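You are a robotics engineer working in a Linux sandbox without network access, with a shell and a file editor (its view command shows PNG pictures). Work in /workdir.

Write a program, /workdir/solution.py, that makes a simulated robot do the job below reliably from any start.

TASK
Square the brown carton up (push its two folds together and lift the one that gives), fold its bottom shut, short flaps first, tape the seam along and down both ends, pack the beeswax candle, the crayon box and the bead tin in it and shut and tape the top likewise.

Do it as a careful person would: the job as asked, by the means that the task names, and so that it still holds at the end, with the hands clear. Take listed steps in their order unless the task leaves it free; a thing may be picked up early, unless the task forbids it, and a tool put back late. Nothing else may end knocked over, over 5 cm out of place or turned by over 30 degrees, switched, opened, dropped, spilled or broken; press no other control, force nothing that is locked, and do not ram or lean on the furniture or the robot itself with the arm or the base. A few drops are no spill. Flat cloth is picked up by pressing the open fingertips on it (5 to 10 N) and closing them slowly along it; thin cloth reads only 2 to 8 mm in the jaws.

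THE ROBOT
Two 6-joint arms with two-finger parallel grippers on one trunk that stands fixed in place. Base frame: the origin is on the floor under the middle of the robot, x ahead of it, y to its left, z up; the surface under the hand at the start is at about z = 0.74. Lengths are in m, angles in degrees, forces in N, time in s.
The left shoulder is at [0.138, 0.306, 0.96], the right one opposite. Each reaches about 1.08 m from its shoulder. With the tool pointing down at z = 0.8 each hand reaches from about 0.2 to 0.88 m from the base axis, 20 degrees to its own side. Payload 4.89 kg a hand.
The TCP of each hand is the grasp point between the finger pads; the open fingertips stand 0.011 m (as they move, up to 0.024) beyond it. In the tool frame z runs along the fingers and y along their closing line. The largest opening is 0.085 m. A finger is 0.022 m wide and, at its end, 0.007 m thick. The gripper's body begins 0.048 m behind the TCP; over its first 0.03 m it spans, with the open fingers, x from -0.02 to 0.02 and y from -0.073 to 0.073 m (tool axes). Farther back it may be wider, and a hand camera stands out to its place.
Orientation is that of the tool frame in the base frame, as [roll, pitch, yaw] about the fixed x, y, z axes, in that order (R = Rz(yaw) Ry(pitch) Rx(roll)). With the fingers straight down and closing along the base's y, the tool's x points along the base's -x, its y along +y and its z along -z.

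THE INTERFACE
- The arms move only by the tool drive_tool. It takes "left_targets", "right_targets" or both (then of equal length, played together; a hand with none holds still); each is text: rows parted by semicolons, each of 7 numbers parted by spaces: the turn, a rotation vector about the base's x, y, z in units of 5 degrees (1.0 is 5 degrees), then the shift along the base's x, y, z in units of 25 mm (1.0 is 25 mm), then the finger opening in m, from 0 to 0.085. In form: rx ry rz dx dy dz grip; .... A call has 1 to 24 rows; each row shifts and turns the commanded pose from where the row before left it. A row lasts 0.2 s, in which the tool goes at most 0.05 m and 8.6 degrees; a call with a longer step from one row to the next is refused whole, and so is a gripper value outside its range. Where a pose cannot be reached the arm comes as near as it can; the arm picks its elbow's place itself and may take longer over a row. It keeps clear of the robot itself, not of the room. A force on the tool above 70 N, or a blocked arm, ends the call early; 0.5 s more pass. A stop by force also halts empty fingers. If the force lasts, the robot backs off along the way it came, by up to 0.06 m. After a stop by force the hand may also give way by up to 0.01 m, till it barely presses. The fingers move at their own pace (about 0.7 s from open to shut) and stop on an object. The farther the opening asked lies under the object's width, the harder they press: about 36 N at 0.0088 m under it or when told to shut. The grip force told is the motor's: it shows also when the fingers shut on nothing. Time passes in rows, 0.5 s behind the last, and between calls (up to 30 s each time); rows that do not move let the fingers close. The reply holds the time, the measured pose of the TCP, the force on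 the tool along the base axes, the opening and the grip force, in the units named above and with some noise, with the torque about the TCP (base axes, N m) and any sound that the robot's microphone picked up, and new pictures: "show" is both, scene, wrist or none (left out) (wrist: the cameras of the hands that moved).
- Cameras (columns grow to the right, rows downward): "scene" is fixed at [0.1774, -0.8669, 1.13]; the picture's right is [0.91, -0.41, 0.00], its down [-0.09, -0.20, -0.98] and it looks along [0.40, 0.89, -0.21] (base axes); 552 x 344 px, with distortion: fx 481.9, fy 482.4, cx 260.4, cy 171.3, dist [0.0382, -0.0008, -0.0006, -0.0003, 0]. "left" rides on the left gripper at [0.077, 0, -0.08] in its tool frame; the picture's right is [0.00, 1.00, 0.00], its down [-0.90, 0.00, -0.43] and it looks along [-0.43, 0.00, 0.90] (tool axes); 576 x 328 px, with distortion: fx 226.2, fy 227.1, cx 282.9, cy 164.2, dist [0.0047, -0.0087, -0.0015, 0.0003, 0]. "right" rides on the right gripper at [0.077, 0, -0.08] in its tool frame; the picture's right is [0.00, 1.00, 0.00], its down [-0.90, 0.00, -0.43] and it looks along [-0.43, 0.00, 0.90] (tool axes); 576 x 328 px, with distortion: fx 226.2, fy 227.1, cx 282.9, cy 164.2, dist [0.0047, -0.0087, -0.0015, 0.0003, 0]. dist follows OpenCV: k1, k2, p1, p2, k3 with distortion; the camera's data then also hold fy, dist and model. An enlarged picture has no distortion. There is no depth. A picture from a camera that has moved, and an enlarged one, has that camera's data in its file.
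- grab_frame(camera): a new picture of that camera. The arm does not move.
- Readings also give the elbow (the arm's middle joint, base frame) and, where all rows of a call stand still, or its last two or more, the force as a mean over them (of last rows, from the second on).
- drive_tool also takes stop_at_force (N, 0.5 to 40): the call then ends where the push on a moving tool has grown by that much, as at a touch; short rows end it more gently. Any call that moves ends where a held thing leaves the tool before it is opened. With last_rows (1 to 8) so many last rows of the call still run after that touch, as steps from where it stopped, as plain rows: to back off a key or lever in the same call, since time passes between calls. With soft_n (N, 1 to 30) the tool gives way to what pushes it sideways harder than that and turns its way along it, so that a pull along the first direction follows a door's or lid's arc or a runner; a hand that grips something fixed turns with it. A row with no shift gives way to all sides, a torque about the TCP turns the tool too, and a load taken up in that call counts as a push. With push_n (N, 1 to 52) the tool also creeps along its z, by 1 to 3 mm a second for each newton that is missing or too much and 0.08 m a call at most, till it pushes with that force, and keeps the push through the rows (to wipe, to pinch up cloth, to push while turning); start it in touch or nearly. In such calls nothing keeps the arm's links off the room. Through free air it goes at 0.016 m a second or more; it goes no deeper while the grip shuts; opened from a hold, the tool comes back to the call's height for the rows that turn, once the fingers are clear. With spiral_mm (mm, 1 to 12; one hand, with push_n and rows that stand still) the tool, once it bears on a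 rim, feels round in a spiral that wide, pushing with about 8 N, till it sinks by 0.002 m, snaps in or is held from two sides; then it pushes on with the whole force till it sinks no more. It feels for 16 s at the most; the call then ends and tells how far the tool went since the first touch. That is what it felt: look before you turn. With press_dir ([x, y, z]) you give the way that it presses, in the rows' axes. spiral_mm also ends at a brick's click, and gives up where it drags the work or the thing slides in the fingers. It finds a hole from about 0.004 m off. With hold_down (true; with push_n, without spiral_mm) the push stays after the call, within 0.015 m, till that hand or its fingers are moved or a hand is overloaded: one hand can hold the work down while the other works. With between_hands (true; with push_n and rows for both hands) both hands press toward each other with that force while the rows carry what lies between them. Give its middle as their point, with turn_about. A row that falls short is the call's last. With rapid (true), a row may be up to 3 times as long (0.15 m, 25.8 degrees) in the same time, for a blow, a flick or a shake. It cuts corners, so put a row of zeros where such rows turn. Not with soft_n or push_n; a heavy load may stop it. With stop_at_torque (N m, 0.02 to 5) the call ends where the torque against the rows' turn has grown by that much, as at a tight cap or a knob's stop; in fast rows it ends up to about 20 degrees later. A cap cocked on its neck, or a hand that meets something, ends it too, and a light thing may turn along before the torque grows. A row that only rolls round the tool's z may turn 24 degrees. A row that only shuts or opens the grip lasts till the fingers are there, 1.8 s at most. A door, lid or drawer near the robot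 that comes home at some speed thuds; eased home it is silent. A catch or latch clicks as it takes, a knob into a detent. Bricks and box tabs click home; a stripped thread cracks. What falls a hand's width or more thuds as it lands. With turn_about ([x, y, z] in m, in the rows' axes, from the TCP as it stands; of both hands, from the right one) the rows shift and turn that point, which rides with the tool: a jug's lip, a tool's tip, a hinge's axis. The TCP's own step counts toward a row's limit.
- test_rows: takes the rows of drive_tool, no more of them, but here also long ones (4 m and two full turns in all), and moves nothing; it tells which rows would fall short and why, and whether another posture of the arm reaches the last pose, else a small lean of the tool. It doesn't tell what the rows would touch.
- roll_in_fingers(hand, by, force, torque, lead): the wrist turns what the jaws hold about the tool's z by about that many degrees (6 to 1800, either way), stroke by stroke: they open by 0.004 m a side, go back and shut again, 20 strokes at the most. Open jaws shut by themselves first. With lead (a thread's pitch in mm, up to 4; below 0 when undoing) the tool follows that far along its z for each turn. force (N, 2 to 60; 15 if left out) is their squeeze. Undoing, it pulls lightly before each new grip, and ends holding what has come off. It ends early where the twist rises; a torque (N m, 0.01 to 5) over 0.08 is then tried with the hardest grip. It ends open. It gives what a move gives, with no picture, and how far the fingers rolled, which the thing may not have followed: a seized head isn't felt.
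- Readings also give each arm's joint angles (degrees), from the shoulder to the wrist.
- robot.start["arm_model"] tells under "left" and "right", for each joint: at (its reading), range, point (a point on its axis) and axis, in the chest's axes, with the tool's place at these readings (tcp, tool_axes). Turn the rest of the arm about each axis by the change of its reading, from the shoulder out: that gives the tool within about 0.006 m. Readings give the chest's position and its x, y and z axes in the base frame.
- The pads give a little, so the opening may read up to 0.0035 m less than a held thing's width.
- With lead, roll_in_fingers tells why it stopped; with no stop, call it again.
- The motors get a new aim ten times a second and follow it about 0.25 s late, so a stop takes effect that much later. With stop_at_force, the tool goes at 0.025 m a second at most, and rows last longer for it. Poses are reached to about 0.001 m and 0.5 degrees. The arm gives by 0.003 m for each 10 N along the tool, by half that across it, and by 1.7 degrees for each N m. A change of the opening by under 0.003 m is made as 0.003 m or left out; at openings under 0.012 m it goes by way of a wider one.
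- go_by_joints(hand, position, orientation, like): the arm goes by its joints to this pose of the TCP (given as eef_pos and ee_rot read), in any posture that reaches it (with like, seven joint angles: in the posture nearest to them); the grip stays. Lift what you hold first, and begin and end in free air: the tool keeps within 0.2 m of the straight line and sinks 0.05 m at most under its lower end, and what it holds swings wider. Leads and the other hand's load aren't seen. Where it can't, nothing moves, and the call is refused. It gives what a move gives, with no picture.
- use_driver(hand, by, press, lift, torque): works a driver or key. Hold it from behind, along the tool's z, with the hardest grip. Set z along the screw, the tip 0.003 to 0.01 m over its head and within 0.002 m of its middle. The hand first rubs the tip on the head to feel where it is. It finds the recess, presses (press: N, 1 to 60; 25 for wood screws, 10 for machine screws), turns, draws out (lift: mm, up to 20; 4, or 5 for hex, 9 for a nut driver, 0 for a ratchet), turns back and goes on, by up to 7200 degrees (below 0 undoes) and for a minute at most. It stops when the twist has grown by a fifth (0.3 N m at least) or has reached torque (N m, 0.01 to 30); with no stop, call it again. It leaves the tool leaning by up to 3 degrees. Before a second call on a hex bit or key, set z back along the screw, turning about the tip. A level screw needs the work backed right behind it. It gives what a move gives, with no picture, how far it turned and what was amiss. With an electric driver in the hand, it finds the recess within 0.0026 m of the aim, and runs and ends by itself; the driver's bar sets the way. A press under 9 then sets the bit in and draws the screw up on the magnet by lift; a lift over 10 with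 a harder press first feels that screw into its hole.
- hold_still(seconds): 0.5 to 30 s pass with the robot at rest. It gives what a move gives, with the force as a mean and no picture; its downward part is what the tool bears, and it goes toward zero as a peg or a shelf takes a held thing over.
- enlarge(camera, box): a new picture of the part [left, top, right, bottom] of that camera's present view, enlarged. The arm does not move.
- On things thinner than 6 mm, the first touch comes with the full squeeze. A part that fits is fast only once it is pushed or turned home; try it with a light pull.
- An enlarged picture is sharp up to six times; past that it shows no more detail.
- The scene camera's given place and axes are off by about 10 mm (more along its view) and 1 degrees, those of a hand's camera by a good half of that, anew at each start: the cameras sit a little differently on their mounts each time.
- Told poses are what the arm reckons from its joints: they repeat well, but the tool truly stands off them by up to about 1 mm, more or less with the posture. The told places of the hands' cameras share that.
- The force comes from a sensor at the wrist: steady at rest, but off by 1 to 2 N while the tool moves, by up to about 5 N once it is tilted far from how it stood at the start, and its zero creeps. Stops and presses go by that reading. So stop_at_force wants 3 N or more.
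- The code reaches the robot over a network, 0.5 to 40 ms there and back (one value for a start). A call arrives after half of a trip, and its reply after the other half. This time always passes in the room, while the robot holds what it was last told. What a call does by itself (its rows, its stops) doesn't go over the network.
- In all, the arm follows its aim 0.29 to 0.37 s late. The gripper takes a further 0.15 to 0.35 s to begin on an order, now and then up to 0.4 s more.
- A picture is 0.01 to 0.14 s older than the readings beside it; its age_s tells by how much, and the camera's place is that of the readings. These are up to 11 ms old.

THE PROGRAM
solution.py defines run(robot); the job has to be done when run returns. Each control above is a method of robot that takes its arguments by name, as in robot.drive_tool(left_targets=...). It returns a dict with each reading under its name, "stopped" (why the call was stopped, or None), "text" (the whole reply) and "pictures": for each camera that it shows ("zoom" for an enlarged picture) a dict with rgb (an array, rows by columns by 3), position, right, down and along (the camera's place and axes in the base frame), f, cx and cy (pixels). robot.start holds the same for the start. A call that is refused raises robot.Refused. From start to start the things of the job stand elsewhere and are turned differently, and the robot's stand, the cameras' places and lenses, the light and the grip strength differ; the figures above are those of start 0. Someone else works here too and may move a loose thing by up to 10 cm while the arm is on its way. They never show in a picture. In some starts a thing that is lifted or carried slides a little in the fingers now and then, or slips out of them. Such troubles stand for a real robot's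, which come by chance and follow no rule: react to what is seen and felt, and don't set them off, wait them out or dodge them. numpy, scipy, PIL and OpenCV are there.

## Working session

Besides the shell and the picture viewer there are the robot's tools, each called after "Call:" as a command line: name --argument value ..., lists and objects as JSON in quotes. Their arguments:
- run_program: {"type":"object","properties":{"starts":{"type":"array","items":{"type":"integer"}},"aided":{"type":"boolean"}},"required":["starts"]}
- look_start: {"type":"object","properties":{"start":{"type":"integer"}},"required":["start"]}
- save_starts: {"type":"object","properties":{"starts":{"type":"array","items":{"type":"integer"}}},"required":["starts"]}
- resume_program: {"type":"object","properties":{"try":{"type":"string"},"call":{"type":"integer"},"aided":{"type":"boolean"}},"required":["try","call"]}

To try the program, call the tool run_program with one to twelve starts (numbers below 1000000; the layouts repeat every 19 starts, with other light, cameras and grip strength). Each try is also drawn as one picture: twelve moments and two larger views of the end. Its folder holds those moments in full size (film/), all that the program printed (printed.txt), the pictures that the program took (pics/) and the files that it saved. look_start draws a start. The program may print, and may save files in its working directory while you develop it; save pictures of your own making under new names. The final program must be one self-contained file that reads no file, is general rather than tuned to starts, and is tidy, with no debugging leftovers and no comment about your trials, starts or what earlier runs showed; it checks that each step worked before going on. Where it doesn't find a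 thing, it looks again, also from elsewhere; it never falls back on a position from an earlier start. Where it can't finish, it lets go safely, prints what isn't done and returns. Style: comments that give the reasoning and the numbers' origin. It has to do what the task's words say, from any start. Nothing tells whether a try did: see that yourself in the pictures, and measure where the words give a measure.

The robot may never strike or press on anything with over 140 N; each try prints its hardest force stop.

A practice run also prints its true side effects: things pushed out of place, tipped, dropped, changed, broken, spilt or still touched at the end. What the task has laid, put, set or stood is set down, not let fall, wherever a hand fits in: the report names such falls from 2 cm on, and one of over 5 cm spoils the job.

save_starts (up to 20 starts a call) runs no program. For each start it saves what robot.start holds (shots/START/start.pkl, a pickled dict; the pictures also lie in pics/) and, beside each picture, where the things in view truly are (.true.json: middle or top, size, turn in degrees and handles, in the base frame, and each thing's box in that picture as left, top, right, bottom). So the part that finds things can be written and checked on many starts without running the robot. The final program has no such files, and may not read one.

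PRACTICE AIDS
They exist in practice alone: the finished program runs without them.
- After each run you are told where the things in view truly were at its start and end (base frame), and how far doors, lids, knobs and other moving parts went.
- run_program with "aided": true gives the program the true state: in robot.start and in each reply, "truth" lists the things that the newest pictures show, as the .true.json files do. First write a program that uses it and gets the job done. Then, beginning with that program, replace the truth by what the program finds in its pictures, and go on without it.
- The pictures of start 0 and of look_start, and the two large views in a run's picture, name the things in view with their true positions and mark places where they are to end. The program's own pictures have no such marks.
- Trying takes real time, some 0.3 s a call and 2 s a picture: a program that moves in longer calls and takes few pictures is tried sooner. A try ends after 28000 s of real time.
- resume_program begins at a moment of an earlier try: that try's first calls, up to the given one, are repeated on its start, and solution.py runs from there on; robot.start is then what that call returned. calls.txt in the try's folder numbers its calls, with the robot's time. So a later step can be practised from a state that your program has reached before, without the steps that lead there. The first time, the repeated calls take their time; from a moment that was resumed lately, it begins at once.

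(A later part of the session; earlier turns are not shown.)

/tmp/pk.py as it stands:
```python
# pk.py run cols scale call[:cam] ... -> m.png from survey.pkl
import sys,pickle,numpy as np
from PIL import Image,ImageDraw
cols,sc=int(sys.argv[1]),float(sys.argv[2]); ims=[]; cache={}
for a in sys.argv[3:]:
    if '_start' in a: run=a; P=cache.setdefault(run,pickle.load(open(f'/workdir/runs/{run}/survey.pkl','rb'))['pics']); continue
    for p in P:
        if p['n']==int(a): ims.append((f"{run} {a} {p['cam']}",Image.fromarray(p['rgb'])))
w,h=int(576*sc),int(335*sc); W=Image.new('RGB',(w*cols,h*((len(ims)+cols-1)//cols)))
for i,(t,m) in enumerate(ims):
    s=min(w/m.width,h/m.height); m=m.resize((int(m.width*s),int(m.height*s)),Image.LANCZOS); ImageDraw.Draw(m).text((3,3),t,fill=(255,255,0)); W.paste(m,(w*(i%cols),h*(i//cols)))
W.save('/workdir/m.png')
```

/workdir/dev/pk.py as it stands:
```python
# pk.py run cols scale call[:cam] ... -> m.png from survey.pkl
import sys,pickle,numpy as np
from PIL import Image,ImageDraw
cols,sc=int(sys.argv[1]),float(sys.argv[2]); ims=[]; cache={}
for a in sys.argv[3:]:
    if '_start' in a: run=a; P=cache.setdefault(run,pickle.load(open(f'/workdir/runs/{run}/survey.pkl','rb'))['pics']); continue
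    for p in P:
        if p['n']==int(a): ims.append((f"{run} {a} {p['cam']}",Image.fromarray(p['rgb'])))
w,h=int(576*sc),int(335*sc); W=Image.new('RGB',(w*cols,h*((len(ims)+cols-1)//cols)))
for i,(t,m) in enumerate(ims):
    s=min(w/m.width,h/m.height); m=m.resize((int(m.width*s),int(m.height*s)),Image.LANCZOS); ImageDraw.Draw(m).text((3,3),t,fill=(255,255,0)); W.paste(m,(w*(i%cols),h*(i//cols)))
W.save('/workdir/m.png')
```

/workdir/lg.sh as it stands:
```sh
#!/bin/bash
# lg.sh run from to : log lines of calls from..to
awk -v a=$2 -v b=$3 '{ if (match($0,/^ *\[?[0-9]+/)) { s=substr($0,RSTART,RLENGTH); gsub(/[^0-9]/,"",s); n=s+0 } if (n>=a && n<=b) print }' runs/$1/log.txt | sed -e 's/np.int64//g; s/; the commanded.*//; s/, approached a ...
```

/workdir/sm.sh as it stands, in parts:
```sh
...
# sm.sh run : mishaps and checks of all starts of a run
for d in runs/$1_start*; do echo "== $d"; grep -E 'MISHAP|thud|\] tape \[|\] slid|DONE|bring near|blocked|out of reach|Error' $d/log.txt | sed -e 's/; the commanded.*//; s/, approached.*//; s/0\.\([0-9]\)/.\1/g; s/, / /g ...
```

Call:
run_program --starts '[38,40,45,48,50,52,53,54,55,56,65,70]' --aided true

```text
start 38: the program ran to its end; ended at 645 s after 347 calls; force stops 0; side effects: none; picture: runs/055_start38/film.png
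truly, at the start (base frame, m): beeswax candle middle [0.693, 0.388, 0.765], turned -3.0 degrees; brown carton inside top [0.636, 0.169, 0.818], turned -95.0 degrees; crayon box middle [0.697, 0.475, 0.763], turned -3.0 degrees; bead tin middle [0.701, 0.563, 0.763], turned -3.0 degrees; brown carton back bottom flap middle [0.58, 0.024, 0.751], turned to 0.0 degrees (shut 90.0, open 0.0); brown carton right bottom flap middle [0.581, -0.012, 0.744], turned to -0.0 degrees (shut 90.0, open 0.0); brown carton back wall middle [0.668, 0.016, 0.751], turned to 178.0 degrees (shut 90.0, open 0.0); brown carton right wall middle [0.666, -0.019, 0.744], turned to 2.0 degrees (shut 90.0, open 0.0); brown carton right top flap middle [0.75, -0.026, 0.744], turned to -0.0 degrees (shut 90.0, open 0.0); brown carton back top flap middle [0.757, 0.009, 0.751], turned to 0.0 degrees (shut 90.0, open 0.0); blue tape gun middle [0.707, -0.202, 0.769], turned -1.0 degrees; brown carton front bottom flap middle [0.592, 0.173, 0.742], turned to 0.0 degrees (shut 90.0, open 0.0); red project board middle [0.697, 0.475, 0.744], turned -3.0 degrees; brown carton left bottom flap middle [0.599, 0.208, 0.748], turned to 0.0 degrees (shut 90.0, open 0.0); brown carton left wall middle [0.684, 0.201, 0.748], turned to 2.0 degrees (shut 90.0, open 0.0); brown carton front top flap middle [0.769, 0.158, 0.742], turned to 0.0 degrees (shut 90.0, open 0.0)
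truly, at the end (base frame, m): brown carton middle [0.637, 0.178, 0.792], turned -1.0 degrees; red project board middle [0.697, 0.475, 0.744], turned -3.0 degrees
truly, parts that move: brown carton back bottom flap turns from 90 (shut) to 0 (open) degrees: 0 at the start, 0 to 90 on the way, 90 at the end; brown carton right bottom flap turns from 90 (shut) to 0 (open) degrees: -0 at the start, -0 to 100.6 on the way, 89.7 at the end; brown carton back wall turns from 90 (shut) to 0 (open) degrees: 178 at the start, 45 to 178 on the way, 92.6 at the end; brown carton right wall turns from 90 (shut) to 0 (open) degrees: 2 at the start, 2 to 135.1 on the way, 87.4 at the end; brown carton right top flap turns from 90 (shut) to 0 (open) degrees: -0 at the start, -0 to 95.1 on the way, 89.7 at the end; brown carton back top flap turns from 90 (shut) to 0 (open) degrees: 0 at the start, 0 to 90 on the way, 89.8 at the end; brown carton front bottom flap turns from 90 (shut) to 0 (open) degrees: 0 at the start, 0 to 90.1 on the way, 90 at the end; brown carton left bottom flap turns from 90 (shut) to 0 (open) degrees: 0 at the start, 0 to 96 on the way, 89.7 at the end
DONE

start 40: the program ran to its end; ended at 367 s after 204 calls; force stops 0; side effects: parcel gun on the floor; picture: runs/055_start40/film.png
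truly, at the start (base frame, m): brown carton middle [0.644, 0.095, 0.742], turned -68.0 degrees; beeswax candle middle [0.725, 0.379, 0.765], turned 108.0 degrees; brown carton inside top [0.603, 0.078, 0.818], turned -68.0 degrees; crayon box middle [0.641, 0.352, 0.763], turned 108.0 degrees; bead tin middle [0.557, 0.324, 0.763], turned 108.0 degrees; brown carton back bottom flap middle [0.619, -0.078, 0.751], turned to 0.0 degrees (shut 90.0, open 0.0); brown carton right bottom flap middle [0.636, -0.109, 0.744], turned to -0.0 degrees (shut 90.0, open 0.0); brown carton back wall middle [0.701, -0.044, 0.751], turned to 178.0 degrees (shut 90.0, open 0.0); brown carton front bottom flap middle [0.562, 0.061, 0.742], turned to 0.0 degrees (shut 90.0, open 0.0); brown carton left bottom flap middle [0.552, 0.095, 0.748], turned to 0.0 degrees (shut 90.0, open 0.0); brown carton left wall middle [0.631, 0.127, 0.748], turned to 2.0 degrees (shut 90.0, open 0.0); brown carton back top flap middle [0.784, -0.01, 0.751], turned to 0.0 degrees (shut 90.0, open 0.0); blue tape gun middle [0.654, -0.254, 0.769], turned 0.0 degrees; brown carton right top flap middle [0.793, -0.044, 0.744], turned to -0.0 degrees (shut 90.0, open 0.0); brown carton front top flap middle [0.727, 0.129, 0.742], turned to 0.0 degrees (shut 90.0, open 0.0); brown carton left top flap middle [0.71, 0.16, 0.748], turned to 0.0 degrees (shut 90.0, open 0.0)
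truly, at the end (base frame, m): brown carton middle [0.639, 0.134, 0.866], turned 172.0 degrees; beeswax candle middle [0.725, 0.379, 0.765], turned 108.0 degrees; brown carton inside top [0.628, 0.058, 0.911], turned 172.0 degrees; crayon box middle [0.641, 0.352, 0.763], turned 108.0 degrees; bead tin middle [0.557, 0.324, 0.763], turned 108.0 degrees; red project board middle [0.641, 0.352, 0.744], turned 108.0 degrees
truly, parts that move: brown carton back bottom flap turns from 90 (shut) to 0 (open) degrees: 0 at the start, 0 to 90 on the way, 89.8 at the end; brown carton right bottom flap turns from 90 (shut) to 0 (open) degrees: -0 at the start, -0 to 98.4 on the way, 89.8 at the end; brown carton back wall turns from 90 (shut) to 0 (open) degrees: 178 at the start, 45 to 178 on the way, 91.8 at the end; brown carton front bottom flap turns from 90 (shut) to 0 (open) degrees: 0 at the start, 0 to 90.1 on the way, 90.1 at the end; brown carton left bottom flap turns from 90 (shut) to 0 (open) degrees: 0 at the start, 0 to 96 on the way, 89.8 at the end; brown carton left wall turns from 90 (shut) to 0 (open) degrees: 2 at the start, 2 to 135.1 on the way, 88.2 at the end; brown carton back top flap turns from 90 (shut) to 0 (open) degrees: 0 at the start, -0.1 to 5.4 on the way, 0.7 at the end; brown carton right top flap turns from 90 (shut) to 0 (open) degrees: -0 at the start, -0 to -0 on the way, 0 at the end
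tape the bottom: the tape gun has slipped out of the fingers
put the gun back after taping the bottom: the tape gun is not to be seen
  ~~~~~~~~~~~~~~~~^^^^^^^^^^^^^^^^^^^^^^^^^^^^^^^^^
  File "solution.py", line 725, in locate
    raise Failed(f'the {thing.name} is not to be seen')
<run_path>.Failed: the tape gun is not to be seen

start 45: the program ran to its end; ended at 670 s after 365 calls; force stops 0; side effects: none; picture: runs/055_start45/film.png
truly, at the start (base frame, m): brown carton middle [0.632, 0.119, 0.742], turned -79.0 degrees; beeswax candle middle [0.785, 0.408, 0.765], turned 88.0 degrees; brown carton inside top [0.588, 0.111, 0.818], turned -79.0 degrees; crayon box middle [0.697, 0.412, 0.763], turned 88.0 degrees; bead tin middle [0.609, 0.415, 0.763], turned 88.0 degrees; brown carton back bottom flap middle [0.572, -0.044, 0.751], turned to 0.0 degrees (shut 90.0, open 0.0); brown carton back wall middle [0.66, -0.028, 0.751], turned to 178.0 degrees (shut 90.0, open 0.0); brown carton right bottom flap middle [0.583, -0.078, 0.744], turned to -0.0 degrees (shut 90.0, open 0.0); brown carton front bottom flap middle [0.544, 0.103, 0.742], turned to 0.0 degrees (shut 90.0, open 0.0); brown carton left bottom flap middle [0.542, 0.138, 0.748], turned to 0.0 degrees (shut 90.0, open 0.0); brown carton right wall middle [0.666, -0.062, 0.744], turned to 2.0 degrees (shut 90.0, open 0.0); brown carton left wall middle [0.625, 0.154, 0.748], turned to 2.0 degrees (shut 90.0, open 0.0); brown carton back top flap middle [0.747, -0.011, 0.751], turned to 0.0 degrees (shut 90.0, open 0.0); brown carton right top flap middle [0.75, -0.046, 0.744], turned to -0.0 degrees (shut 90.0, open 0.0); brown carton front top flap middle [0.719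, 0.136, 0.742], turned to 0.0 degrees (shut 90.0, open 0.0); brown carton left top flap middle [0.709, 0.17, 0.748], turned to 0.0 degrees (shut 90.0, open 0.0)
truly, at the end (base frame, m): brown carton middle [0.587, 0.162, 0.792], turned -1.0 degrees; blue tape gun middle [0.627, -0.256, 0.769], turned -7.0 degrees; red project board middle [0.697, 0.412, 0.744], turned 88.0 degrees; pink t-shirt middle [0.811, -0.457, 0.772], its own corners (two of the hem, then the upper outer ends) [[0.709, -0.484, 0.742], [0.798, -0.499, 0.741], [0.884, -0.529, 0.743], [0.773, -0.364, 0.741]], the middle of its top edge [0.907, -0.423, 0.749], 23% lying open
truly, parts that move: brown carton back bottom flap turns from 90 (shut) to 0 (open) degrees: 0 at the start, 0 to 90.1 on the way, 90 at the end; brown carton back wall turns from 90 (shut) to 0 (open) degrees: 178 at the start, 45 to 178 on the way, 92.6 at the end; brown carton right bottom flap turns from 90 (shut) to 0 (open) degrees: -0 at the start, -0 to 100.7 on the way, 89.7 at the end; brown carton front bottom flap turns from 90 (shut) to 0 (open) degrees: 0 at the start, 0 to 90.1 on the way, 90 at the end; brown carton left bottom flap turns from 90 (shut) to 0 (open) degrees: 0 at the start, 0 to 96.7 on the way, 89.7 at the end; brown carton right wall turns from 90 (shut) to 0 (open) degrees: 2 at the start, 2 to 135.1 on the way, 87.4 at the end; brown carton left wall turns from 90 (shut) to 0 (open) degrees: 2 at the start, 2 to 135.1 on the way, 87.4 at the end; brown carton back top flap turns from 90 (shut) to 0 (open) degrees: 0 at the start, 0 to 90 on the way, 89.8 at the end
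pack the beeswax candle: the beeswax candle has slipped out of the fingers
DONE

start 48: the program ran to its end; ended at 640 s after 352 calls; force stops 0; side effects: none; picture: runs/055_start48/film.png
truly, at the start (base frame, m): brown carton middle [0.645, 0.098, 0.742], turned -90.0 degrees; beeswax candle middle [0.805, 0.301, 0.765], turned 63.0 degrees; brown carton inside top [0.6, 0.098, 0.818], turned -90.0 degrees; crayon box middle [0.726, 0.34, 0.763], turned 63.0 degrees; bead tin middle [0.647, 0.38, 0.763], turned 63.0 degrees; brown carton back bottom flap middle [0.557, -0.052, 0.751], turned to 0.0 degrees (shut 90.0, open 0.0); brown carton right bottom flap middle [0.561, -0.087, 0.744], turned to -0.0 degrees (shut 90.0, open 0.0); brown carton back wall middle [0.645, -0.052, 0.751], turned to 178.0 degrees (shut 90.0, open 0.0); red project board middle [0.726, 0.34, 0.744], turned 63.0 degrees; blue tape gun middle [0.693, -0.224, 0.769], turned -4.0 degrees; brown carton back top flap middle [0.734, -0.051, 0.751], turned to 0.0 degrees (shut 90.0, open 0.0); brown carton front bottom flap middle [0.556, 0.098, 0.742], turned to 0.0 degrees (shut 90.0, open 0.0); brown carton left bottom flap middle [0.56, 0.133, 0.748], turned to 0.0 degrees (shut 90.0, open 0.0); brown carton left wall middle [0.645, 0.133, 0.748], turned to 2.0 degrees (shut 90.0, open 0.0); brown carton front top flap middle [0.734, 0.098, 0.742], turned to 0.0 degrees (shut 90.0, open 0.0); brown carton left top flap middle [0.73, 0.134, 0.748], turned to 0.0 degrees (shut 90.0, open 0.0)
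truly, at the end (base frame, m): brown carton middle [0.623, 0.149, 0.792], turned -1.0 degrees
truly, parts that move: brown carton back bottom flap turns from 90 (shut) to 0 (open) degrees: 0 at the start, 0 to 90 on the way, 90 at the end; brown carton right bottom flap turns from 90 (shut) to 0 (open) degrees: -0 at the start, -0 to 98.6 on the way, 89.7 at the end; brown carton back wall turns from 90 (shut) to 0 (open) degrees: 178 at the start, 45 to 178 on the way, 91.8 at the end; brown carton back top flap turns from 90 (shut) to 0 (open) degrees: 0 at the start, 0 to 90 on the way, 89.8 at the end; brown carton front bottom flap turns from 90 (shut) to 0 (open) degrees: 0 at the start, 0 to 90.1 on the way, 90 at the end; brown carton left bottom flap turns from 90 (shut) to 0 (open) degrees: 0 at the start, 0 to 96.3 on the way, 89.7 at the end; brown carton left wall turns from 90 (shut) to 0 (open) degrees: 2 at the start, 2 to 135.1 on the way, 88.2 at the end; brown carton front top flap turns from 90 (shut) to 0 (open) degrees: 0 at the start, -0.2 to 90.1 on the way, 90.1 at the end
DONE

start 50: the program ran to its end; ended at 175 s after 98 calls; force stops 0; side effects: none; picture: runs/055_start50/film.png
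truly, at the start (base frame, m): brown carton middle [0.552, 0.066, 0.742], turned -73.0 degrees; beeswax candle middle [0.5, 0.478, 0.765], turned -137.0 degrees; brown carton inside top [0.51, 0.053, 0.818], turned -73.0 degrees; crayon box middle [0.559, 0.413, 0.763], turned -137.0 degrees; bead tin middle [0.619, 0.348, 0.763], turned -137.0 degrees; brown carton back wall middle [0.596, -0.077, 0.751], turned to 178.0 degrees (shut 90.0, open 0.0); brown carton back bottom flap middle [0.511, -0.103, 0.751], turned to 0.0 degrees (shut 90.0, open 0.0); brown carton right wall middle [0.606, -0.111, 0.744], turned to 2.0 degrees (shut 90.0, open 0.0); brown carton right bottom flap middle [0.525, -0.135, 0.744], turned to -0.0 degrees (shut 90.0, open 0.0); brown carton back top flap middle [0.681, -0.051, 0.751], turned to 0.0 degrees (shut 90.0, open 0.0); brown carton front bottom flap middle [0.467, 0.041, 0.742], turned to 0.0 degrees (shut 90.0, open 0.0); brown carton left wall middle [0.542, 0.1, 0.748], turned to 2.0 degrees (shut 90.0, open 0.0); brown carton left bottom flap middle [0.461, 0.075, 0.748], turned to 0.0 degrees (shut 90.0, open 0.0); brown carton front top flap middle [0.637, 0.092, 0.742], turned to 0.0 degrees (shut 90.0, open 0.0); red project board middle [0.559, 0.413, 0.744], turned -137.0 degrees; brown carton left top flap middle [0.623, 0.125, 0.748], turned to 0.0 degrees (shut 90.0, open 0.0)
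truly, at the end (base frame, m): brown carton middle [0.426, 0.269, 0.866], turned 163.0 degrees; beeswax candle middle [0.5, 0.478, 0.765], turned -137.0 degrees; crayon box middle [0.559, 0.413, 0.763], turned -137.0 degrees; bead tin middle [0.619, 0.348, 0.763], turned -137.0 degrees; brown carton back bottom flap middle [0.388, 0.147, 0.945], turned to 42.5 degrees (shut 90.0, open 0.0); brown carton front bottom flap middle [0.418, 0.242, 0.943], turned to 47.3 degrees (shut 90.0, open 0.0); brown carton left bottom flap middle [0.474, 0.174, 0.915], turned to 86.9 degrees (shut 90.0, open 0.0)
truly, parts that move: brown carton back wall turns from 90 (shut) to 0 (open) degrees: 178 at the start, 45 to 178 on the way, 90.3 at the end; brown carton back bottom flap turns from 90 (shut) to 0 (open) degrees: 0 at the start, 0 to 89.2 on the way, 42.5 at the end; brown carton right wall turns from 90 (shut) to 0 (open) degrees: 2 at the start, 2 to 135.1 on the way, 89.7 at the end; brown carton right bottom flap turns from 90 (shut) to 0 (open) degrees: -0 at the start, -0 to 98.6 on the way, 86.5 at the end; brown carton back top flap turns from 90 (shut) to 0 (open) degrees: 0 at the start, -1.4 to 5 on the way, -1.4 at the end; brown carton front bottom flap turns from 90 (shut) to 0 (open) degrees: 0 at the start, 0 to 90 on the way, 47.3 at the end; brown carton left wall turns from 90 (shut) to 0 (open) degrees: 2 at the start, 2 to 135.1 on the way, 89.7 at the end; brown carton left bottom flap turns from 90 (shut) to 0 (open) degrees: 0 at the start, 0 to 95.9 on the way, 86.9 at the end
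tape the bottom: the tape gun has slipped out of the fingers
')
    ~~~~~~~~~~~~~~^^^^^^^^^^^^^^^
  File "solution.py", line 1389, in carton_is
    raise Failed('the carton does not stand as it should')
<run_path>.Failed: the carton does not stand as it should

start 52: the program ran to its end; ended at 709 s after 396 calls; force stops 0; side effects: none; picture: runs/055_start52/film.png
truly, at the start (base frame, m): brown carton middle [0.712, 0.116, 0.742], turned -90.0 degrees; beeswax candle middle [0.802, 0.424, 0.765], turned 101.0 degrees; brown carton inside top [0.667, 0.115, 0.818], turned -90.0 degrees; crayon box middle [0.716, 0.407, 0.763], turned 101.0 degrees; bead tin middle [0.63, 0.39, 0.763], turned 101.0 degrees; red project board middle [0.716, 0.407, 0.744], turned 101.0 degrees; brown carton back bottom flap middle [0.624, -0.035, 0.751], turned to 0.0 degrees (shut 90.0, open 0.0); brown carton right bottom flap middle [0.628, -0.07, 0.744], turned to -0.0 degrees (shut 90.0, open 0.0); brown carton back wall middle [0.713, -0.034, 0.751], turned to 178.0 degrees (shut 90.0, open 0.0); brown carton front bottom flap middle [0.623, 0.115, 0.742], turned to 0.0 degrees (shut 90.0, open 0.0); brown carton left bottom flap middle [0.627, 0.15, 0.748], turned to 0.0 degrees (shut 90.0, open 0.0); blue tape gun middle [0.669, -0.248, 0.769], turned -11.0 degrees; brown carton back top flap middle [0.802, -0.034, 0.751], turned to 0.0 degrees (shut 90.0, open 0.0); brown carton left wall middle [0.712, 0.151, 0.748], turned to 2.0 degrees (shut 90.0, open 0.0); brown carton front top flap middle [0.801, 0.116, 0.742], turned to 0.0 degrees (shut 90.0, open 0.0); brown carton left top flap middle [0.797, 0.151, 0.748], turned to 0.0 degrees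 (shut 90.0, open 0.0)
truly, at the end (base frame, m): brown carton middle [0.635, 0.162, 0.792], turned -1.0 degrees
truly, parts that move: brown carton back bottom flap turns from 90 (shut) to 0 (open) degrees: 0 at the start, 0 to 90.3 on the way, 90 at the end; brown carton right bottom flap turns from 90 (shut) to 0 (open) degrees: -0 at the start, -0 to 98.3 on the way, 89.7 at the end; brown carton back wall turns from 90 (shut) to 0 (open) degrees: 178 at the start, 45 to 178 on the way, 92.5 at the end; brown carton front bottom flap turns from 90 (shut) to 0 (open) degrees: 0 at the start, 0 to 90.3 on the way, 90 at the end; brown carton left bottom flap turns from 90 (shut) to 0 (open) degrees: 0 at the start, 0 to 95.9 on the way, 89.7 at the end; brown carton back top flap turns from 90 (shut) to 0 (open) degrees: 0 at the start, 0 to 90 on the way, 89.8 at the end; brown carton left wall turns from 90 (shut) to 0 (open) degrees: 2 at the start, 2 to 135.1 on the way, 87.5 at the end; brown carton front top flap turns from 90 (shut) to 0 (open) degrees: 0 at the start, -0.9 to 90.1 on the way, 90.1 at the end
tape the bottom: the right hand does not reach its goal
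DONE

start 53: the program ran to its end; ended at 668 s after 366 calls; force stops 0; side effects: none; picture: runs/055_start53/film.png
truly, at the start (base frame, m): brown carton middle [0.606, 0.086, 0.742], turned -85.0 degrees; beeswax candle middle [0.538, 0.277, 0.765], turned 0.0 degrees; brown carton inside top [0.562, 0.082, 0.819], turned -85.0 degrees; crayon box middle [0.537, 0.365, 0.763], turned 0.0 degrees; bead tin middle [0.537, 0.453, 0.763], turned 0.0 degrees; brown carton back bottom flap middle [0.53, -0.071, 0.751], turned to 0.0 degrees (shut 90.0, open 0.0); brown carton back wall middle [0.619, -0.063, 0.751], turned to 178.0 degrees (shut 90.0, open 0.0); red project board middle [0.537, 0.365, 0.744], turned 0.0 degrees; brown carton front bottom flap middle [0.518, 0.079, 0.742], turned to -0.0 degrees (shut 90.0, open 0.0); brown carton left bottom flap middle [0.519, 0.114, 0.748], turned to 0.0 degrees (shut 90.0, open 0.0); brown carton left wall middle [0.603, 0.121, 0.748], turned to 2.0 degrees (shut 90.0, open 0.0); brown carton back top flap middle [0.707, -0.056, 0.751], turned to 0.0 degrees (shut 90.0, open 0.0); brown carton front top flap middle [0.695, 0.094, 0.742], turned to -0.0 degrees (shut 90.0, open 0.0); brown carton left top flap middle [0.688, 0.128, 0.748], turned to 0.0 degrees (shut 90.0, open 0.0); blue tape gun middle [0.605, -0.23, 0.769], turned -13.0 degrees; leaflet middle [0.911, 0.134, 0.873], turned -71.0 degrees
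truly, at the end (base frame, m): brown carton middle [0.603, 0.19, 0.792], turned -2.0 degrees; pink t-shirt middle [0.761, -0.457, 0.772], its own corners (two of the hem, then the upper outer ends) [[0.659, -0.484, 0.742], [0.748, -0.499, 0.741], [0.834, -0.529, 0.743], [0.723, -0.364, 0.741]], the middle of its top edge [0.857, -0.423, 0.749], 23% lying open; blue tape gun middle [0.611, -0.232, 0.769], turned -14.0 degrees; red project board middle [0.543, 0.359, 0.744], turned 1.0 degrees
truly, parts that move: brown carton back bottom flap turns from 90 (shut) to 0 (open) degrees: 0 at the start, -0.2 to 90.3 on the way, 90 at the end; brown carton back wall turns from 90 (shut) to 0 (open) degrees: 178 at the start, 45 to 178 on the way, 91.3 at the end; brown carton front bottom flap turns from 90 (shut) to 0 (open) degrees: -0 at the start, -0 to 90.3 on the way, 90 at the end; brown carton left bottom flap turns from 90 (shut) to 0 (open) degrees: 0 at the start, 0 to 96.1 on the way, 89.7 at the end; brown carton left wall turns from 90 (shut) to 0 (open) degrees: 2 at the start, 2 to 135.1 on the way, 88.7 at the end; brown carton back top flap turns from 90 (shut) to 0 (open) degrees: 0 at the start, 0 to 90 on the way, 89.7 at the end; brown carton front top flap turns from 90 (shut) to 0 (open) degrees: -0 at the start, -0.5 to 90.1 on the way, 90.1 at the end; brown carton left top flap turns from 90 (shut) to 0 (open) degrees: 0 at the start, 0 to 99.5 on the way, 89.8 at the end
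DONE

start 54: the program ran to its end; ended at 760 s after 416 calls; force stops 0; side effects: none; picture: runs/055_start54/film.png
truly, at the start (base frame, m): brown carton middle [0.619, 0.198, 0.742], turned -116.0 degrees; beeswax candle middle [0.66, 0.566, 0.765], turned 126.0 degrees; brown carton inside top [0.579, 0.218, 0.818], turned -116.0 degrees; crayon box middle [0.589, 0.515, 0.763], turned 126.0 degrees; bead tin middle [0.517, 0.463, 0.763], turned 126.0 degrees; brown carton back wall middle [0.553, 0.063, 0.751], turned to 178.0 degrees (shut 90.0, open 0.0); brown carton back top flap middle [0.633, 0.024, 0.751], turned to 0.0 degrees (shut 90.0, open 0.0); brown carton back bottom flap middle [0.473, 0.103, 0.751], turned to 0.0 degrees (shut 90.0, open 0.0); brown carton right bottom flap middle [0.461, 0.069, 0.744], turned to -0.0 degrees (shut 90.0, open 0.0); red project board middle [0.589, 0.515, 0.744], turned 126.0 degrees; blue tape gun middle [0.59, -0.158, 0.769], turned -9.0 degrees; brown carton front top flap middle [0.699, 0.159, 0.742], turned to 0.0 degrees (shut 90.0, open 0.0); brown carton left wall middle [0.634, 0.229, 0.748], turned to 2.0 degrees (shut 90.0, open 0.0); brown carton front bottom flap middle [0.539, 0.237, 0.742], turned to 0.0 degrees (shut 90.0, open 0.0); brown carton left top flap middle [0.711, 0.192, 0.748], turned to 0.0 degrees (shut 90.0, open 0.0); brown carton left bottom flap middle [0.558, 0.267, 0.748], turned to 0.0 degrees (shut 90.0, open 0.0)
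truly, at the end (base frame, m): brown carton middle [0.572, 0.259, 0.792], turned -1.0 degrees; red project board middle [0.589, 0.515, 0.744], turned 126.0 degrees; pink t-shirt middle [0.761, -0.357, 0.772], its own corners (two of the hem, then the upper outer ends) [[0.659, -0.384, 0.742], [0.748, -0.399, 0.741], [0.833, -0.429, 0.743], [0.723, -0.264, 0.741]], the middle of its top edge [0.857, -0.323, 0.749], 23% lying open; blue tape gun middle [0.59, -0.159, 0.769], turned -10.0 degrees
truly, parts that move: brown carton back wall turns from 90 (shut) to 0 (open) degrees: 178 at the start, 45 to 178 on the way, 91.2 at the end; brown carton back top flap turns from 90 (shut) to 0 (open) degrees: 0 at the start, 0 to 90 on the way, 89.8 at the end; brown carton back bottom flap turns from 90 (shut) to 0 (open) degrees: 0 at the start, 0 to 90 on the way, 90 at the end; brown carton right bottom flap turns from 90 (shut) to 0 (open) degrees: -0 at the start, -0 to 101.5 on the way, 89.7 at the end; brown carton front top flap turns from 90 (shut) to 0 (open) degrees: 0 at the start, -0.7 to 90 on the way, 90 at the end; brown carton left wall turns from 90 (shut) to 0 (open) degrees: 2 at the start, 2 to 135.1 on the way, 88.8 at the end; brown carton front bottom flap turns from 90 (shut) to 0 (open) degrees: 0 at the start, 0 to 90 on the way, 90 at the end; brown carton left top flap turns from 90 (shut) to 0 (open) degrees: 0 at the start, 0 to 98.9 on the way, 89.7 at the end
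tape the top: a hand does not meet the carton where it was seen
DONE

start 55: the program ran to its end; ended at 713 s after 390 calls; force stops 0; side effects: none; picture: runs/055_start55/film.png
truly, at the start (base frame, m): beeswax candle middle [0.583, 0.392, 0.765], turned -63.0 degrees; brown carton inside top [0.623, 0.18, 0.818], turned -103.0 degrees; crayon box middle [0.661, 0.432, 0.763], turned -63.0 degrees; bead tin middle [0.74, 0.472, 0.763], turned -63.0 degrees; brown carton right bottom flap middle [0.543, 0.008, 0.744], turned to -0.0 degrees (shut 90.0, open 0.0); brown carton back bottom flap middle [0.547, 0.043, 0.751], turned to 0.0 degrees (shut 90.0, open 0.0); brown carton back wall middle [0.634, 0.024, 0.751], turned to 178.0 degrees (shut 90.0, open 0.0); brown carton back top flap middle [0.72, 0.005, 0.751], turned to 0.0 degrees (shut 90.0, open 0.0); blue tape gun middle [0.713, -0.176, 0.769], turned 6.0 degrees; brown carton front bottom flap middle [0.58, 0.19, 0.742], turned to 0.0 degrees (shut 90.0, open 0.0); brown carton left bottom flap middle [0.591, 0.223, 0.748], turned to 0.0 degrees (shut 90.0, open 0.0); brown carton left wall middle [0.674, 0.204, 0.748], turned to 2.0 degrees (shut 90.0, open 0.0); brown carton front top flap middle [0.753, 0.151, 0.742], turned to 0.0 degrees (shut 90.0, open 0.0); brown carton left top flap middle [0.757, 0.186, 0.748], turned to 0.0 degrees (shut 90.0, open 0.0); red project board middle [0.661, 0.432, 0.744], turned -63.0 degrees
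truly, at the end (base frame, m): brown carton middle [0.632, 0.195, 0.792], turned -3.0 degrees; red project board middle [0.661, 0.432, 0.744], turned -63.0 degrees
truly, parts that move: brown carton right bottom flap turns from 90 (shut) to 0 (open) degrees: -0 at the start, -0 to 99.7 on the way, 89.7 at the end; brown carton back bottom flap turns from 90 (shut) to 0 (open) degrees: 0 at the start, 0 to 90.2 on the way, 90 at the end; brown carton back wall turns from 90 (shut) to 0 (open) degrees: 178 at the start, 45 to 178 on the way, 91.8 at the end; brown carton back top flap turns from 90 (shut) to 0 (open) degrees: 0 at the start, 0 to 90.1 on the way, 89.9 at the end; brown carton front bottom flap turns from 90 (shut) to 0 (open) degrees: 0 at the start, 0 to 90.2 on the way, 90 at the end; brown carton left bottom flap turns from 90 (shut) to 0 (open) degrees: 0 at the start, 0 to 96.3 on the way, 89.7 at the end; brown carton left wall turns from 90 (shut) to 0 (open) degrees: 2 at the start, 2 to 135.1 on the way, 88.2 at the end; brown carton front top flap turns from 90 (shut) to 0 (open) degrees: 0 at the start, -1.5 to 90.2 on the way, 90.1 at the end
tape the bottom: the right hand does not reach its goal
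DONE

start 56: the program ran to its end; ended at 851 s after 467 calls; force stops 0; side effects: none; picture: runs/055_start56/film.png
truly, at the start (base frame, m): brown carton middle [0.677, 0.108, 0.742], turned -58.0 degrees; beeswax candle middle [0.529, 0.498, 0.765], turned -171.0 degrees; brown carton inside top [0.639, 0.085, 0.818], turned -58.0 degrees; crayon box middle [0.542, 0.411, 0.763], turned -171.0 degrees; bead tin middle [0.555, 0.324, 0.763], turned -171.0 degrees; brown carton back bottom flap middle [0.682, -0.066, 0.751], turned to 0.0 degrees (shut 90.0, open 0.0); brown carton front bottom flap middle [0.602, 0.061, 0.742], turned to 0.0 degrees (shut 90.0, open 0.0); brown carton left bottom flap middle [0.586, 0.093, 0.748], turned to 0.0 degrees (shut 90.0, open 0.0); brown carton right bottom flap middle [0.704, -0.093, 0.744], turned to -0.0 degrees (shut 90.0, open 0.0); blue tape gun middle [0.637, -0.218, 0.769], turned -15.0 degrees; brown carton back wall middle [0.757, -0.018, 0.751], turned to 178.0 degrees (shut 90.0, open 0.0); red project board middle [0.542, 0.411, 0.744], turned -171.0 degrees; brown carton left wall middle [0.658, 0.138, 0.748], turned to 2.0 degrees (shut 90.0, open 0.0); brown carton right wall middle [0.776, -0.048, 0.744], turned to 2.0 degrees (shut 90.0, open 0.0); brown carton back top flap middle [0.832, 0.029, 0.751], turned to 0.0 degrees (shut 90.0, open 0.0); brown carton front top flap middle [0.752, 0.156, 0.742], turned to 0.0 degrees (shut 90.0, open 0.0)
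truly, at the end (base frame, m): brown carton middle [0.636, 0.177, 0.792], turned -7.0 degrees; red project board middle [0.542, 0.411, 0.744], turned -171.0 degrees; pink t-shirt middle [0.811, -0.457, 0.772], its own corners (two of the hem, then the upper outer ends) [[0.709, -0.484, 0.742], [0.798, -0.499, 0.741], [0.884, -0.529, 0.743], [0.773, -0.364, 0.741]], the middle of its top edge [0.907, -0.423, 0.749], 23% lying open
truly, parts that move: brown carton back bottom flap turns from 90 (shut) to 0 (open) degrees: 0 at the start, 0 to 90 on the way, 90 at the end; brown carton front bottom flap turns from 90 (shut) to 0 (open) degrees: 0 at the start, 0 to 90.1 on the way, 89.9 at the end; brown carton left bottom flap turns from 90 (shut) to 0 (open) degrees: 0 at the start, 0 to 95.9 on the way, 89.7 at the end; brown carton right bottom flap turns from 90 (shut) to 0 (open) degrees: -0 at the start, -0 to 97.4 on the way, 89.7 at the end; brown carton back wall turns from 90 (shut) to 0 (open) degrees: 178 at the start, 45 to 178 on the way, 91.3 at the end; brown carton left wall turns from 90 (shut) to 0 (open) degrees: 2 at the start, 2 to 135.1 on the way, 88.7 at the end; brown carton right wall turns from 90 (shut) to 0 (open) degrees: 2 at the start, 2 to 135.1 on the way, 88.7 at the end; brown carton back top flap turns from 90 (shut) to 0 (open) degrees: 0 at the start, -0.1 to 90.3 on the way, 90 at the end
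pack the crayon box: the crayon box has slipped out of the fingers
pack the bead tin: the fingers have missed the bead tin
tape the top: the tape gun does not sit in the fingers as it should
DONE

start 65: the program ran to its end; ended at 782 s after 426 calls; force stops 0; side effects: none; picture: runs/055_start65/film.png
truly, at the start (base frame, m): brown carton middle [0.628, -0.371, 0.742], turned -134.0 degrees; beeswax candle middle [0.846, -0.241, 0.765], turned -34.0 degrees; brown carton inside top [0.596, -0.34, 0.818], turned -134.0 degrees; crayon box middle [0.895, -0.168, 0.763], turned -34.0 degrees; bead tin middle [0.944, -0.095, 0.763], turned -34.0 degrees; brown carton back wall middle [0.524, -0.478, 0.751], turned to 178.0 degrees (shut 90.0, open 0.0); brown carton back bottom flap middle [0.46, -0.417, 0.751], turned to 0.0 degrees (shut 90.0, open 0.0); brown carton back top flap middle [0.588, -0.54, 0.751], turned to 0.0 degrees (shut 90.0, open 0.0); brown carton right bottom flap middle [0.438, -0.444, 0.744], turned to -0.0 degrees (shut 90.0, open 0.0); brown carton left wall middle [0.653, -0.346, 0.748], turned to 2.0 degrees (shut 90.0, open 0.0); brown carton front bottom flap middle [0.564, -0.309, 0.742], turned to 0.0 degrees (shut 90.0, open 0.0); brown carton left bottom flap middle [0.592, -0.286, 0.748], turned to 0.0 degrees (shut 90.0, open 0.0); brown carton front top flap middle [0.692, -0.433, 0.742], turned to 0.0 degrees (shut 90.0, open 0.0); brown carton left top flap middle [0.714, -0.405, 0.748], turned to 0.0 degrees (shut 90.0, open 0.0); blue tape gun middle [0.432, -0.628, 0.769], turned -48.0 degrees; leaflet middle [0.851, -0.637, 0.873], turned -129.0 degrees
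truly, at the end (base frame, m): brown carton middle [0.658, -0.252, 0.792], turned -1.0 degrees; brown carton right top flap middle [0.734, -0.331, 0.839], turned to 89.7 degrees (shut 90.0, open 0.0); brown carton right wall middle [0.772, -0.33, 0.792], turned to 87.4 degrees (shut 90.0, open 0.0); brown carton back top flap middle [0.663, -0.367, 0.843], turned to 89.7 degrees (shut 90.0, open 0.0); brown carton front top flap middle [0.658, -0.29, 0.843], turned to 90.0 degrees (shut 90.0, open 0.0); brown carton back wall middle [0.662, -0.405, 0.792], turned to 92.6 degrees (shut 90.0, open 0.0); red project board middle [0.899, -0.154, 0.744], turned -37.0 degrees; brown carton left top flap middle [0.587, -0.326, 0.839], turned to 89.7 degrees (shut 90.0, open 0.0); leaflet middle [0.851, -0.637, 0.873], turned -129.0 degrees; brown carton left wall middle [0.548, -0.327, 0.792], turned to 87.4 degrees (shut 90.0, open 0.0)
truly, parts that move: brown carton back wall turns from 90 (shut) to 0 (open) degrees: 178 at the start, 45 to 178 on the way, 92.6 at the end; brown carton back bottom flap turns from 90 (shut) to 0 (open) degrees: 0 at the start, 0 to 90.1 on the way, 90 at the end; brown carton back top flap turns from 90 (shut) to 0 (open) degrees: 0 at the start, 0 to 89.9 on the way, 89.7 at the end; brown carton right bottom flap turns from 90 (shut) to 0 (open) degrees: -0 at the start, -0 to 96.5 on the way, 89.7 at the end; brown carton left wall turns from 90 (shut) to 0 (open) degrees: 2 at the start, 2 to 135 on the way, 87.4 at the end; brown carton front bottom flap turns from 90 (shut) to 0 (open) degrees: 0 at the start, 0 to 90.1 on the way, 90 at the end; brown carton left bottom flap turns from 90 (shut) to 0 (open) degrees: 0 at the start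, 0 to 95.1 on the way, 89.7 at the end; brown carton front top flap turns from 90 (shut) to 0 (open) degrees: 0 at the start, -0.3 to 90 on the way, 90 at the end
tape the bottom: the right hand does not reach its goal
for _, row in rows], named)
  File "solution.py", line 252, in drive
    raise OutOfReach(f'the {short[0]} hand does not reach its goal')
<run_path>.OutOfReach: the right hand does not reach its goal

start 70: the program ran to its end; ended at 880 s after 474 calls; force stops 0; side effects: none; picture: runs/055_start70/film.png
truly, at the start (base frame, m): brown carton middle [0.79, -0.088, 0.742], turned -124.0 degrees; beeswax candle middle [1.005, 0.036, 0.765], turned -9.0 degrees; brown carton inside top [0.753, -0.064, 0.818], turned -124.0 degrees; crayon box middle [1.018, 0.123, 0.763], turned -9.0 degrees; bead tin middle [1.031, 0.21, 0.763], turned -9.0 degrees; brown carton right bottom flap middle [0.617, -0.196, 0.744], turned to -0.0 degrees (shut 90.0, open 0.0); brown carton back bottom flap middle [0.633, -0.164, 0.751], turned to 0.0 degrees (shut 90.0, open 0.0); blue tape gun middle [0.545, -0.357, 0.769], turned -46.0 degrees; brown carton back wall middle [0.707, -0.213, 0.751], turned to 178.0 degrees (shut 90.0, open 0.0); brown carton back top flap middle [0.781, -0.262, 0.751], turned to 0.0 degrees (shut 90.0, open 0.0); brown carton front bottom flap middle [0.716, -0.039, 0.742], turned to 0.0 degrees (shut 90.0, open 0.0); brown carton left bottom flap middle [0.739, -0.012, 0.748], turned to 0.0 degrees (shut 90.0, open 0.0); brown carton left wall middle [0.809, -0.059, 0.748], turned to 2.0 degrees (shut 90.0, open 0.0)
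truly, at the end (base frame, m): brown carton middle [0.741, -0.029, 0.792], turned -2.0 degrees; pink t-shirt middle [0.533, -0.614, 0.772], its own corners (two of the hem, then the upper outer ends) [[0.442, -0.561, 0.742], [0.495, -0.634, 0.741], [0.533, -0.716, 0.743], [0.572, -0.521, 0.741]], the middle of its top edge [0.625, -0.658, 0.749], 23% lying open; blue tape gun middle [0.545, -0.361, 0.769], turned -48.0 degrees
truly, parts that move: brown carton right bottom flap turns from 90 (shut) to 0 (open) degrees: -0 at the start, -0 to 97.6 on the way, 89.7 at the end; brown carton back bottom flap turns from 90 (shut) to 0 (open) degrees: 0 at the start, -0.7 to 90.2 on the way, 90 at the end; brown carton back wall turns from 90 (shut) to 0 (open) degrees: 178 at the start, 45 to 178 on the way, 91.4 at the end; brown carton back top flap turns from 90 (shut) to 0 (open) degrees: 0 at the start, -0.1 to 90 on the way, 89.9 at the end; brown carton front bottom flap turns from 90 (shut) to 0 (open) degrees: 0 at the start, 0 to 90.2 on the way, 90 at the end; brown carton left bottom flap turns from 90 (shut) to 0 (open) degrees: 0 at the start, 0 to 95.7 on the way, 89.7 at the end; brown carton left wall turns from 90 (shut) to 0 (open) degrees: 2 at the start, 2 to 135.1 on the way, 88.6 at the end; brown carton left top flap turns from 90 (shut) to 0 (open) degrees: 0 at the start, 0 to 99.5 on the way, 89.7 at the end
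tape the bottom: the tape does not catch
DONE
```

```bash
cd /workdir
for d in runs/055_*; do echo "== $d $(grep -m1 calibrated $d/log.txt | cut -c1-32)"; grep -E 'MISHAP|thud|\] hold|true hold|\] slid|out of reach' $d/log.txt | sed -e 's/; the commanded.*//; s/, approached.*//; s/0\.\([0-9]\)/.\1/g; s/, / /g; s/\(true hold \[[^]]*\]\).*/\1/; s/ t=[0-9]*//' | tr -s ' ' | cut -c1-90 | tr '\n' '|'; echo; grep -h "\] tape \[" $d/log.txt | python -c "
import sys
print('   tape',[min(eval(l.split('tape ')[1])) for l in sys.stdin])"; done
```

```text
== runs/055_start38 [14 t=17] calibrated 0.9837 [0.0
[78] hold [-.0549 -.0009 36.6589] .9694| true hold [-.0542 .0015 36.3]|[113] slid [-.0562 -.0009 36.6589]| true hold [-.0540 .0015 35.8]|[276] hold [-.0564 -.0011 36.9508] 1.0| true hold [-.0556 .0020 36.8]|[307] slid [-.0573 -.0011 36.9508]| true hold [-.0555 .0015 36.3]|
   tape [1.12, 1.01]
== runs/055_start40 [14 t=17] calibrated 0.9703 [-0.
[87] hold [-.054 -.0027 43.7836] .9733| true hold [-.0526 -.0009 43.5]|[121] slid [-.0546 -.0027 43.7836]| true hold [-.0541 -.0010 43.0]| 137 heard: thud|[138] MISHAP tape the bottom the tape gun has slipped out of the fingers| 176 heard: thud thud thud thud|[187] MISHAP put the gun back after taping the bottom the tape gun is not to be seen|
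   tape [1.03]
== runs/055_start45 [14 t=17] calibrated 0.9726 [0.0
[78] hold [-.0551 -.0043 41.6607] .8908| true hold [-.0526 -.0019 41.6]|[112] slid [-.057 -.0043 41.6607]| true hold [-.0523 -.0020 41.3]|[189] MISHAP pack the beeswax candle the beeswax candle has slipped out of the fingers|[294] hold [-.0553 -.0024 45.0213] .9739| true hold [-.0539 .0003 45.3]|[325] slid [-.0543 -.0024 45.0213]| true hold [-.0529 -.0001 44.2]|
   tape [1.01, 0.99]
== runs/055_start48 [14 t=17] calibrated 0.9704 [-0.
[90] hold [-.0581 -.003 41.5378] .946| true hold [-.0557 -.0003 41.1]|[120] slid [-.0551 -.003 41.5378]| true hold [-.0552 -.0011 41.2]|[282] hold [-.0599 -.0019 45.0017] 1.0| true hold [-.0577 .0008 45.1]|[313] slid [-.0589 -.0019 45.0017]| true hold [-.0584 .0010 44.3]|
   tape [1.12, 1.09]
== runs/055_start50 [14 t=18] calibrated 0.9687 [-0.
 87 heard: thud|[88] MISHAP tape the bottom the tape gun has slipped out of the fingers|
   tape []
== runs/055_start52 [14 t=16] calibrated 0.9792 [0.0
[78] hold [-.053 -.0018 42.9965] .9606| 82 right hand out of reach|[82] MISHAP tape the bottom the right hand does not reach its goal|[127] hold [-.0547 -.0018 43.4021] .961| true hold [-.0535 -.0008 43.4]|[161] slid [-.0528 -.0018 43.4021]| true hold [-.0543 -.0014 41.7]|[325] hold [-.0533 -.0022 42.5922] 1.0| true hold [-.0526 -.0015 43.1]|[356] slid [-.0518 -.0022 42.5922]| true hold [-.0537 -.0020 4.1]|
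   tape [0.0, 1.09, 1.02]
== runs/055_start53 [14 t=16] calibrated 0.9474 [-0.
[90] hold [-.0525 -.0039 42.9946] .9998| true hold [-.0513 -.0016 43.0]|[125] slid [-.0592 -.0039 42.9946]| true hold [-.0594 -.0021 4.7]|[290] hold [-.0537 -.0036 42.1608] 1.0| true hold [-.0527 -.0024 41.8]|[325] slid [-.0558 -.0036 42.1608]| true hold [-.0542 -.0030 4.1]|
   tape [1.03, 0.98]
== runs/055_start54 [14 t=17] calibrated 0.961 [-0.0
[79] hold [-.0547 -.002 43.1235] .9699| true hold [-.0530 -.0007 43.3]|[114] slid [-.0556 -.002 43.1235]| true hold [-.0538 -.0008 43.2]|[277] hold [-.054 .0004 35.2963] .9998| true hold [-.0516 .0012 35.4]|[298] MISHAP tape the top a hand does not meet the carton where it was seen|[342] hold [-.0542 .0003 34.4883] 1.0| true hold [-.0519 .0014 34.4]|[377] slid [-.0538 .0003 34.4883]| true hold [-.0532 .0015 34.7]|
   tape [1.11, 0.0, 1.11]
== runs/055_start55 [14 t=17] calibrated 0.9659 [0.0
[77] hold [-.0538 -.0036 43.4753] .9688| 81 right hand out of reach|[81] MISHAP tape the bottom the right hand does not reach its goal|[126] hold [-.0545 -.0041 42.1777] .9463| true hold [-.0544 -.0011 41.8]|[158] slid [-.0645 -.0041 42.1777]| true hold [-.0605 -.0015 41.3]|[321] hold [-.0526 -.0029 42.9329] .9865| true hold [-.0528 -.0009 43.0]|[351] slid [-.0521 -.0029 42.9329]| true hold [-.0520 -.0017 42.1]|
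   tape [0.0, 0.96, 1.02]
== runs/055_start56 [14 t=17] calibrated 0.977 [-0.0
[114] hold [-.0553 -.0034 42.6571] .9781| true hold [-.0535 -.0015 42.3]|[152] slid [-.0573 -.0034 42.6571]| true hold [-.0544 -.0018 41.4]|[250] MISHAP pack the crayon box the crayon box has slipped out of the fingers|[289] MISHAP pack the bead tin the fingers have missed the bead tin|[350] hold [-.0591 .0 35.4524] .1087|[350] MISHAP tape the top the tape gun does not sit in the fingers as it should|[392] hold [-.0549 -.0002 45.4148] 1.0| true hold [-.0525 .0013 45.6]|[428] slid [-.0528 -.0002 45.4148]| true hold [-.0530 .0013 45.4]|
   tape [0.94, 0.0, 0.78]
== runs/055_start65 [14 t=18] calibrated 0.9423 [0.0
 102 right hand out of reach| 103 right hand out of reach| 104 right hand out of reach|[104] MISHAP tape the bottom the right hand does not reach its goal| 105 left hand out of reach|[145] hold [-.0529 -.0033 41.1383] .9828| true hold [-.0535 -.0020 41.7]|[182] slid [-.0558 -.0033 41.1383]| true hold [-.0532 -.0026 39.7]|[358] hold [-.0537 -.0012 44.3806] .8868| true hold [-.0530 .0000 44.5]|[391] slid [-.0539 -.0012 44.3806]| true hold [-.0543 -.0008 43.1]| 424 right hand out of reach| 425 right hand out of reach| 426 right hand out of reach|
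   tape [0.0, 0.9]
== runs/055_start70 [14 t=17] calibrated 0.9696 [-0.
[91] hold [-.0518 .0016 43.6445] .9732| true hold [-.0518 .0045 43.3]|[114] MISHAP tape the bottom the tape does not catch|[159] hold [-.0513 -.0036 35.5316] .9484| true hold [-.0504 -.0017 36.1]|[190] slid [-.0521 -.0036 35.5316]| true hold [-.0520 -.0017 35.8]|[404] hold [-.0503 -.0016 36.8019] .9171| true hold [-.0503 .0002 37.1]|[436] slid [-.0509 -.0016 36.8019]| true hold [-.0528 -.0000 37.2]|
   tape [0.0, 1.15, 1.05]
```

```bash
cd /workdir && ./lg.sh 055_start40 130 190 200 | grep -v "\] measure\|true:\|carton" | sed 's/0\.\([0-9][0-9][0-9]\)[0-9]/.\1/g' | cut -c1-200;  python dev/pk.py 3 0.9 055_start40 $(seq 158 181)
```

```text
[130 t=247] bear 6 {'right': 12.7427} {'right': -.296}
[132 t=250] bear 6 {'right': 12.4459} {'right': 1.5507}
[133 t=251] bear 6 {'right': 13.9966} {'right': -.331}
       true hold [-.054 -.001 43.0] [0.43, 0.094, 0.991] -11.0 90
[134 t=251]  |l p=.692,.088,.942 e=0.9,0.0,4.8 a=0.6 F=-0.8,-6.0,13.9 w=0.0 |r p=.378,.104,1.0131 e=-3.4,0.9,-0.5 a=2.4 F=-7.9,2.2,-2.6 w=22.5
    135 heard: snap
    137 heard: thud
    137 stopped in row 15 (right hand): the held thing left the tool
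[138 t=263] MISHAP tape the bottom the tape gun has slipped out of the fingers
[157 t=289] tape [1.3, 1.31, 1.31, 1.33, 1.29, 1.26, 1.29, 1.35, 1.31, 1.35, 1.34, 1.15, 1.08, 1.03, 1.29, 1.33, 1.32]
[157 t=289] STEP put the gun back after taping the bottom
[159 t=294] recognise tape gun [[[.448, -.446, 171.1528], .470], [[0.632, -0.476, -7.3469], .936], [[.398, -.125, 74.974], 0.441]]
[161 t=297] recognise tape gun [[[.449, -.453, 172.7679], .529], [[.631, -.477, -7.295], .997], [[.468, -.597, .198], .430]]
[161 t=297] place for gun [.586, -.447, -17.295] 1.2684
[167 t=309] gripped tape gun 0.022
    171 stopped in row 9 (right hand): the force on the tool changed by as much as was asked
[172 t=318] lowered True [-.000, .000, .005]
    176 heard: thud, thud, thud, thud
[177 t=326] recognise tape gun [[[.362, -.362, 3.040], .053], [[.443, -.571, -.494], .349], [[.451, -.597, -.485], .403]]
[179 t=328] recognise tape gun [[[.279, -.523, -113.9921], 0.274], [[.355, -.428, -30.139], .709], [[.349, -.416, -39.6258], .445]]
[181 t=331] recognise tape gun [[[.125, -.442, 3.452], .051], [[.224, -.358, -2.9295], .349], [[.227, -0.421, 3.2975], .366]]
[183 t=334] recognise tape gun [[[.481, -.562, -9.500], .047], [[.595, -.572, -.716], .474], [[.562, -.595, -3.4899], .425]]
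[185 t=338] recognise tape gun [[[.376, -.263, 67.0453], .103], [[.397, -0.061, 89.5012], 0.593], [[.395, -.082, 73.4717], .435]]
[187 t=342] recognise tape gun [[[0.367, -.651, 3.464], .046], [[.471, -.612, 0.0], .349], [[.470, -.613, -2.3168], .411]]
[187 t=342] MISHAP put the gun back after taping the bottom the tape gun is not to be seen
```

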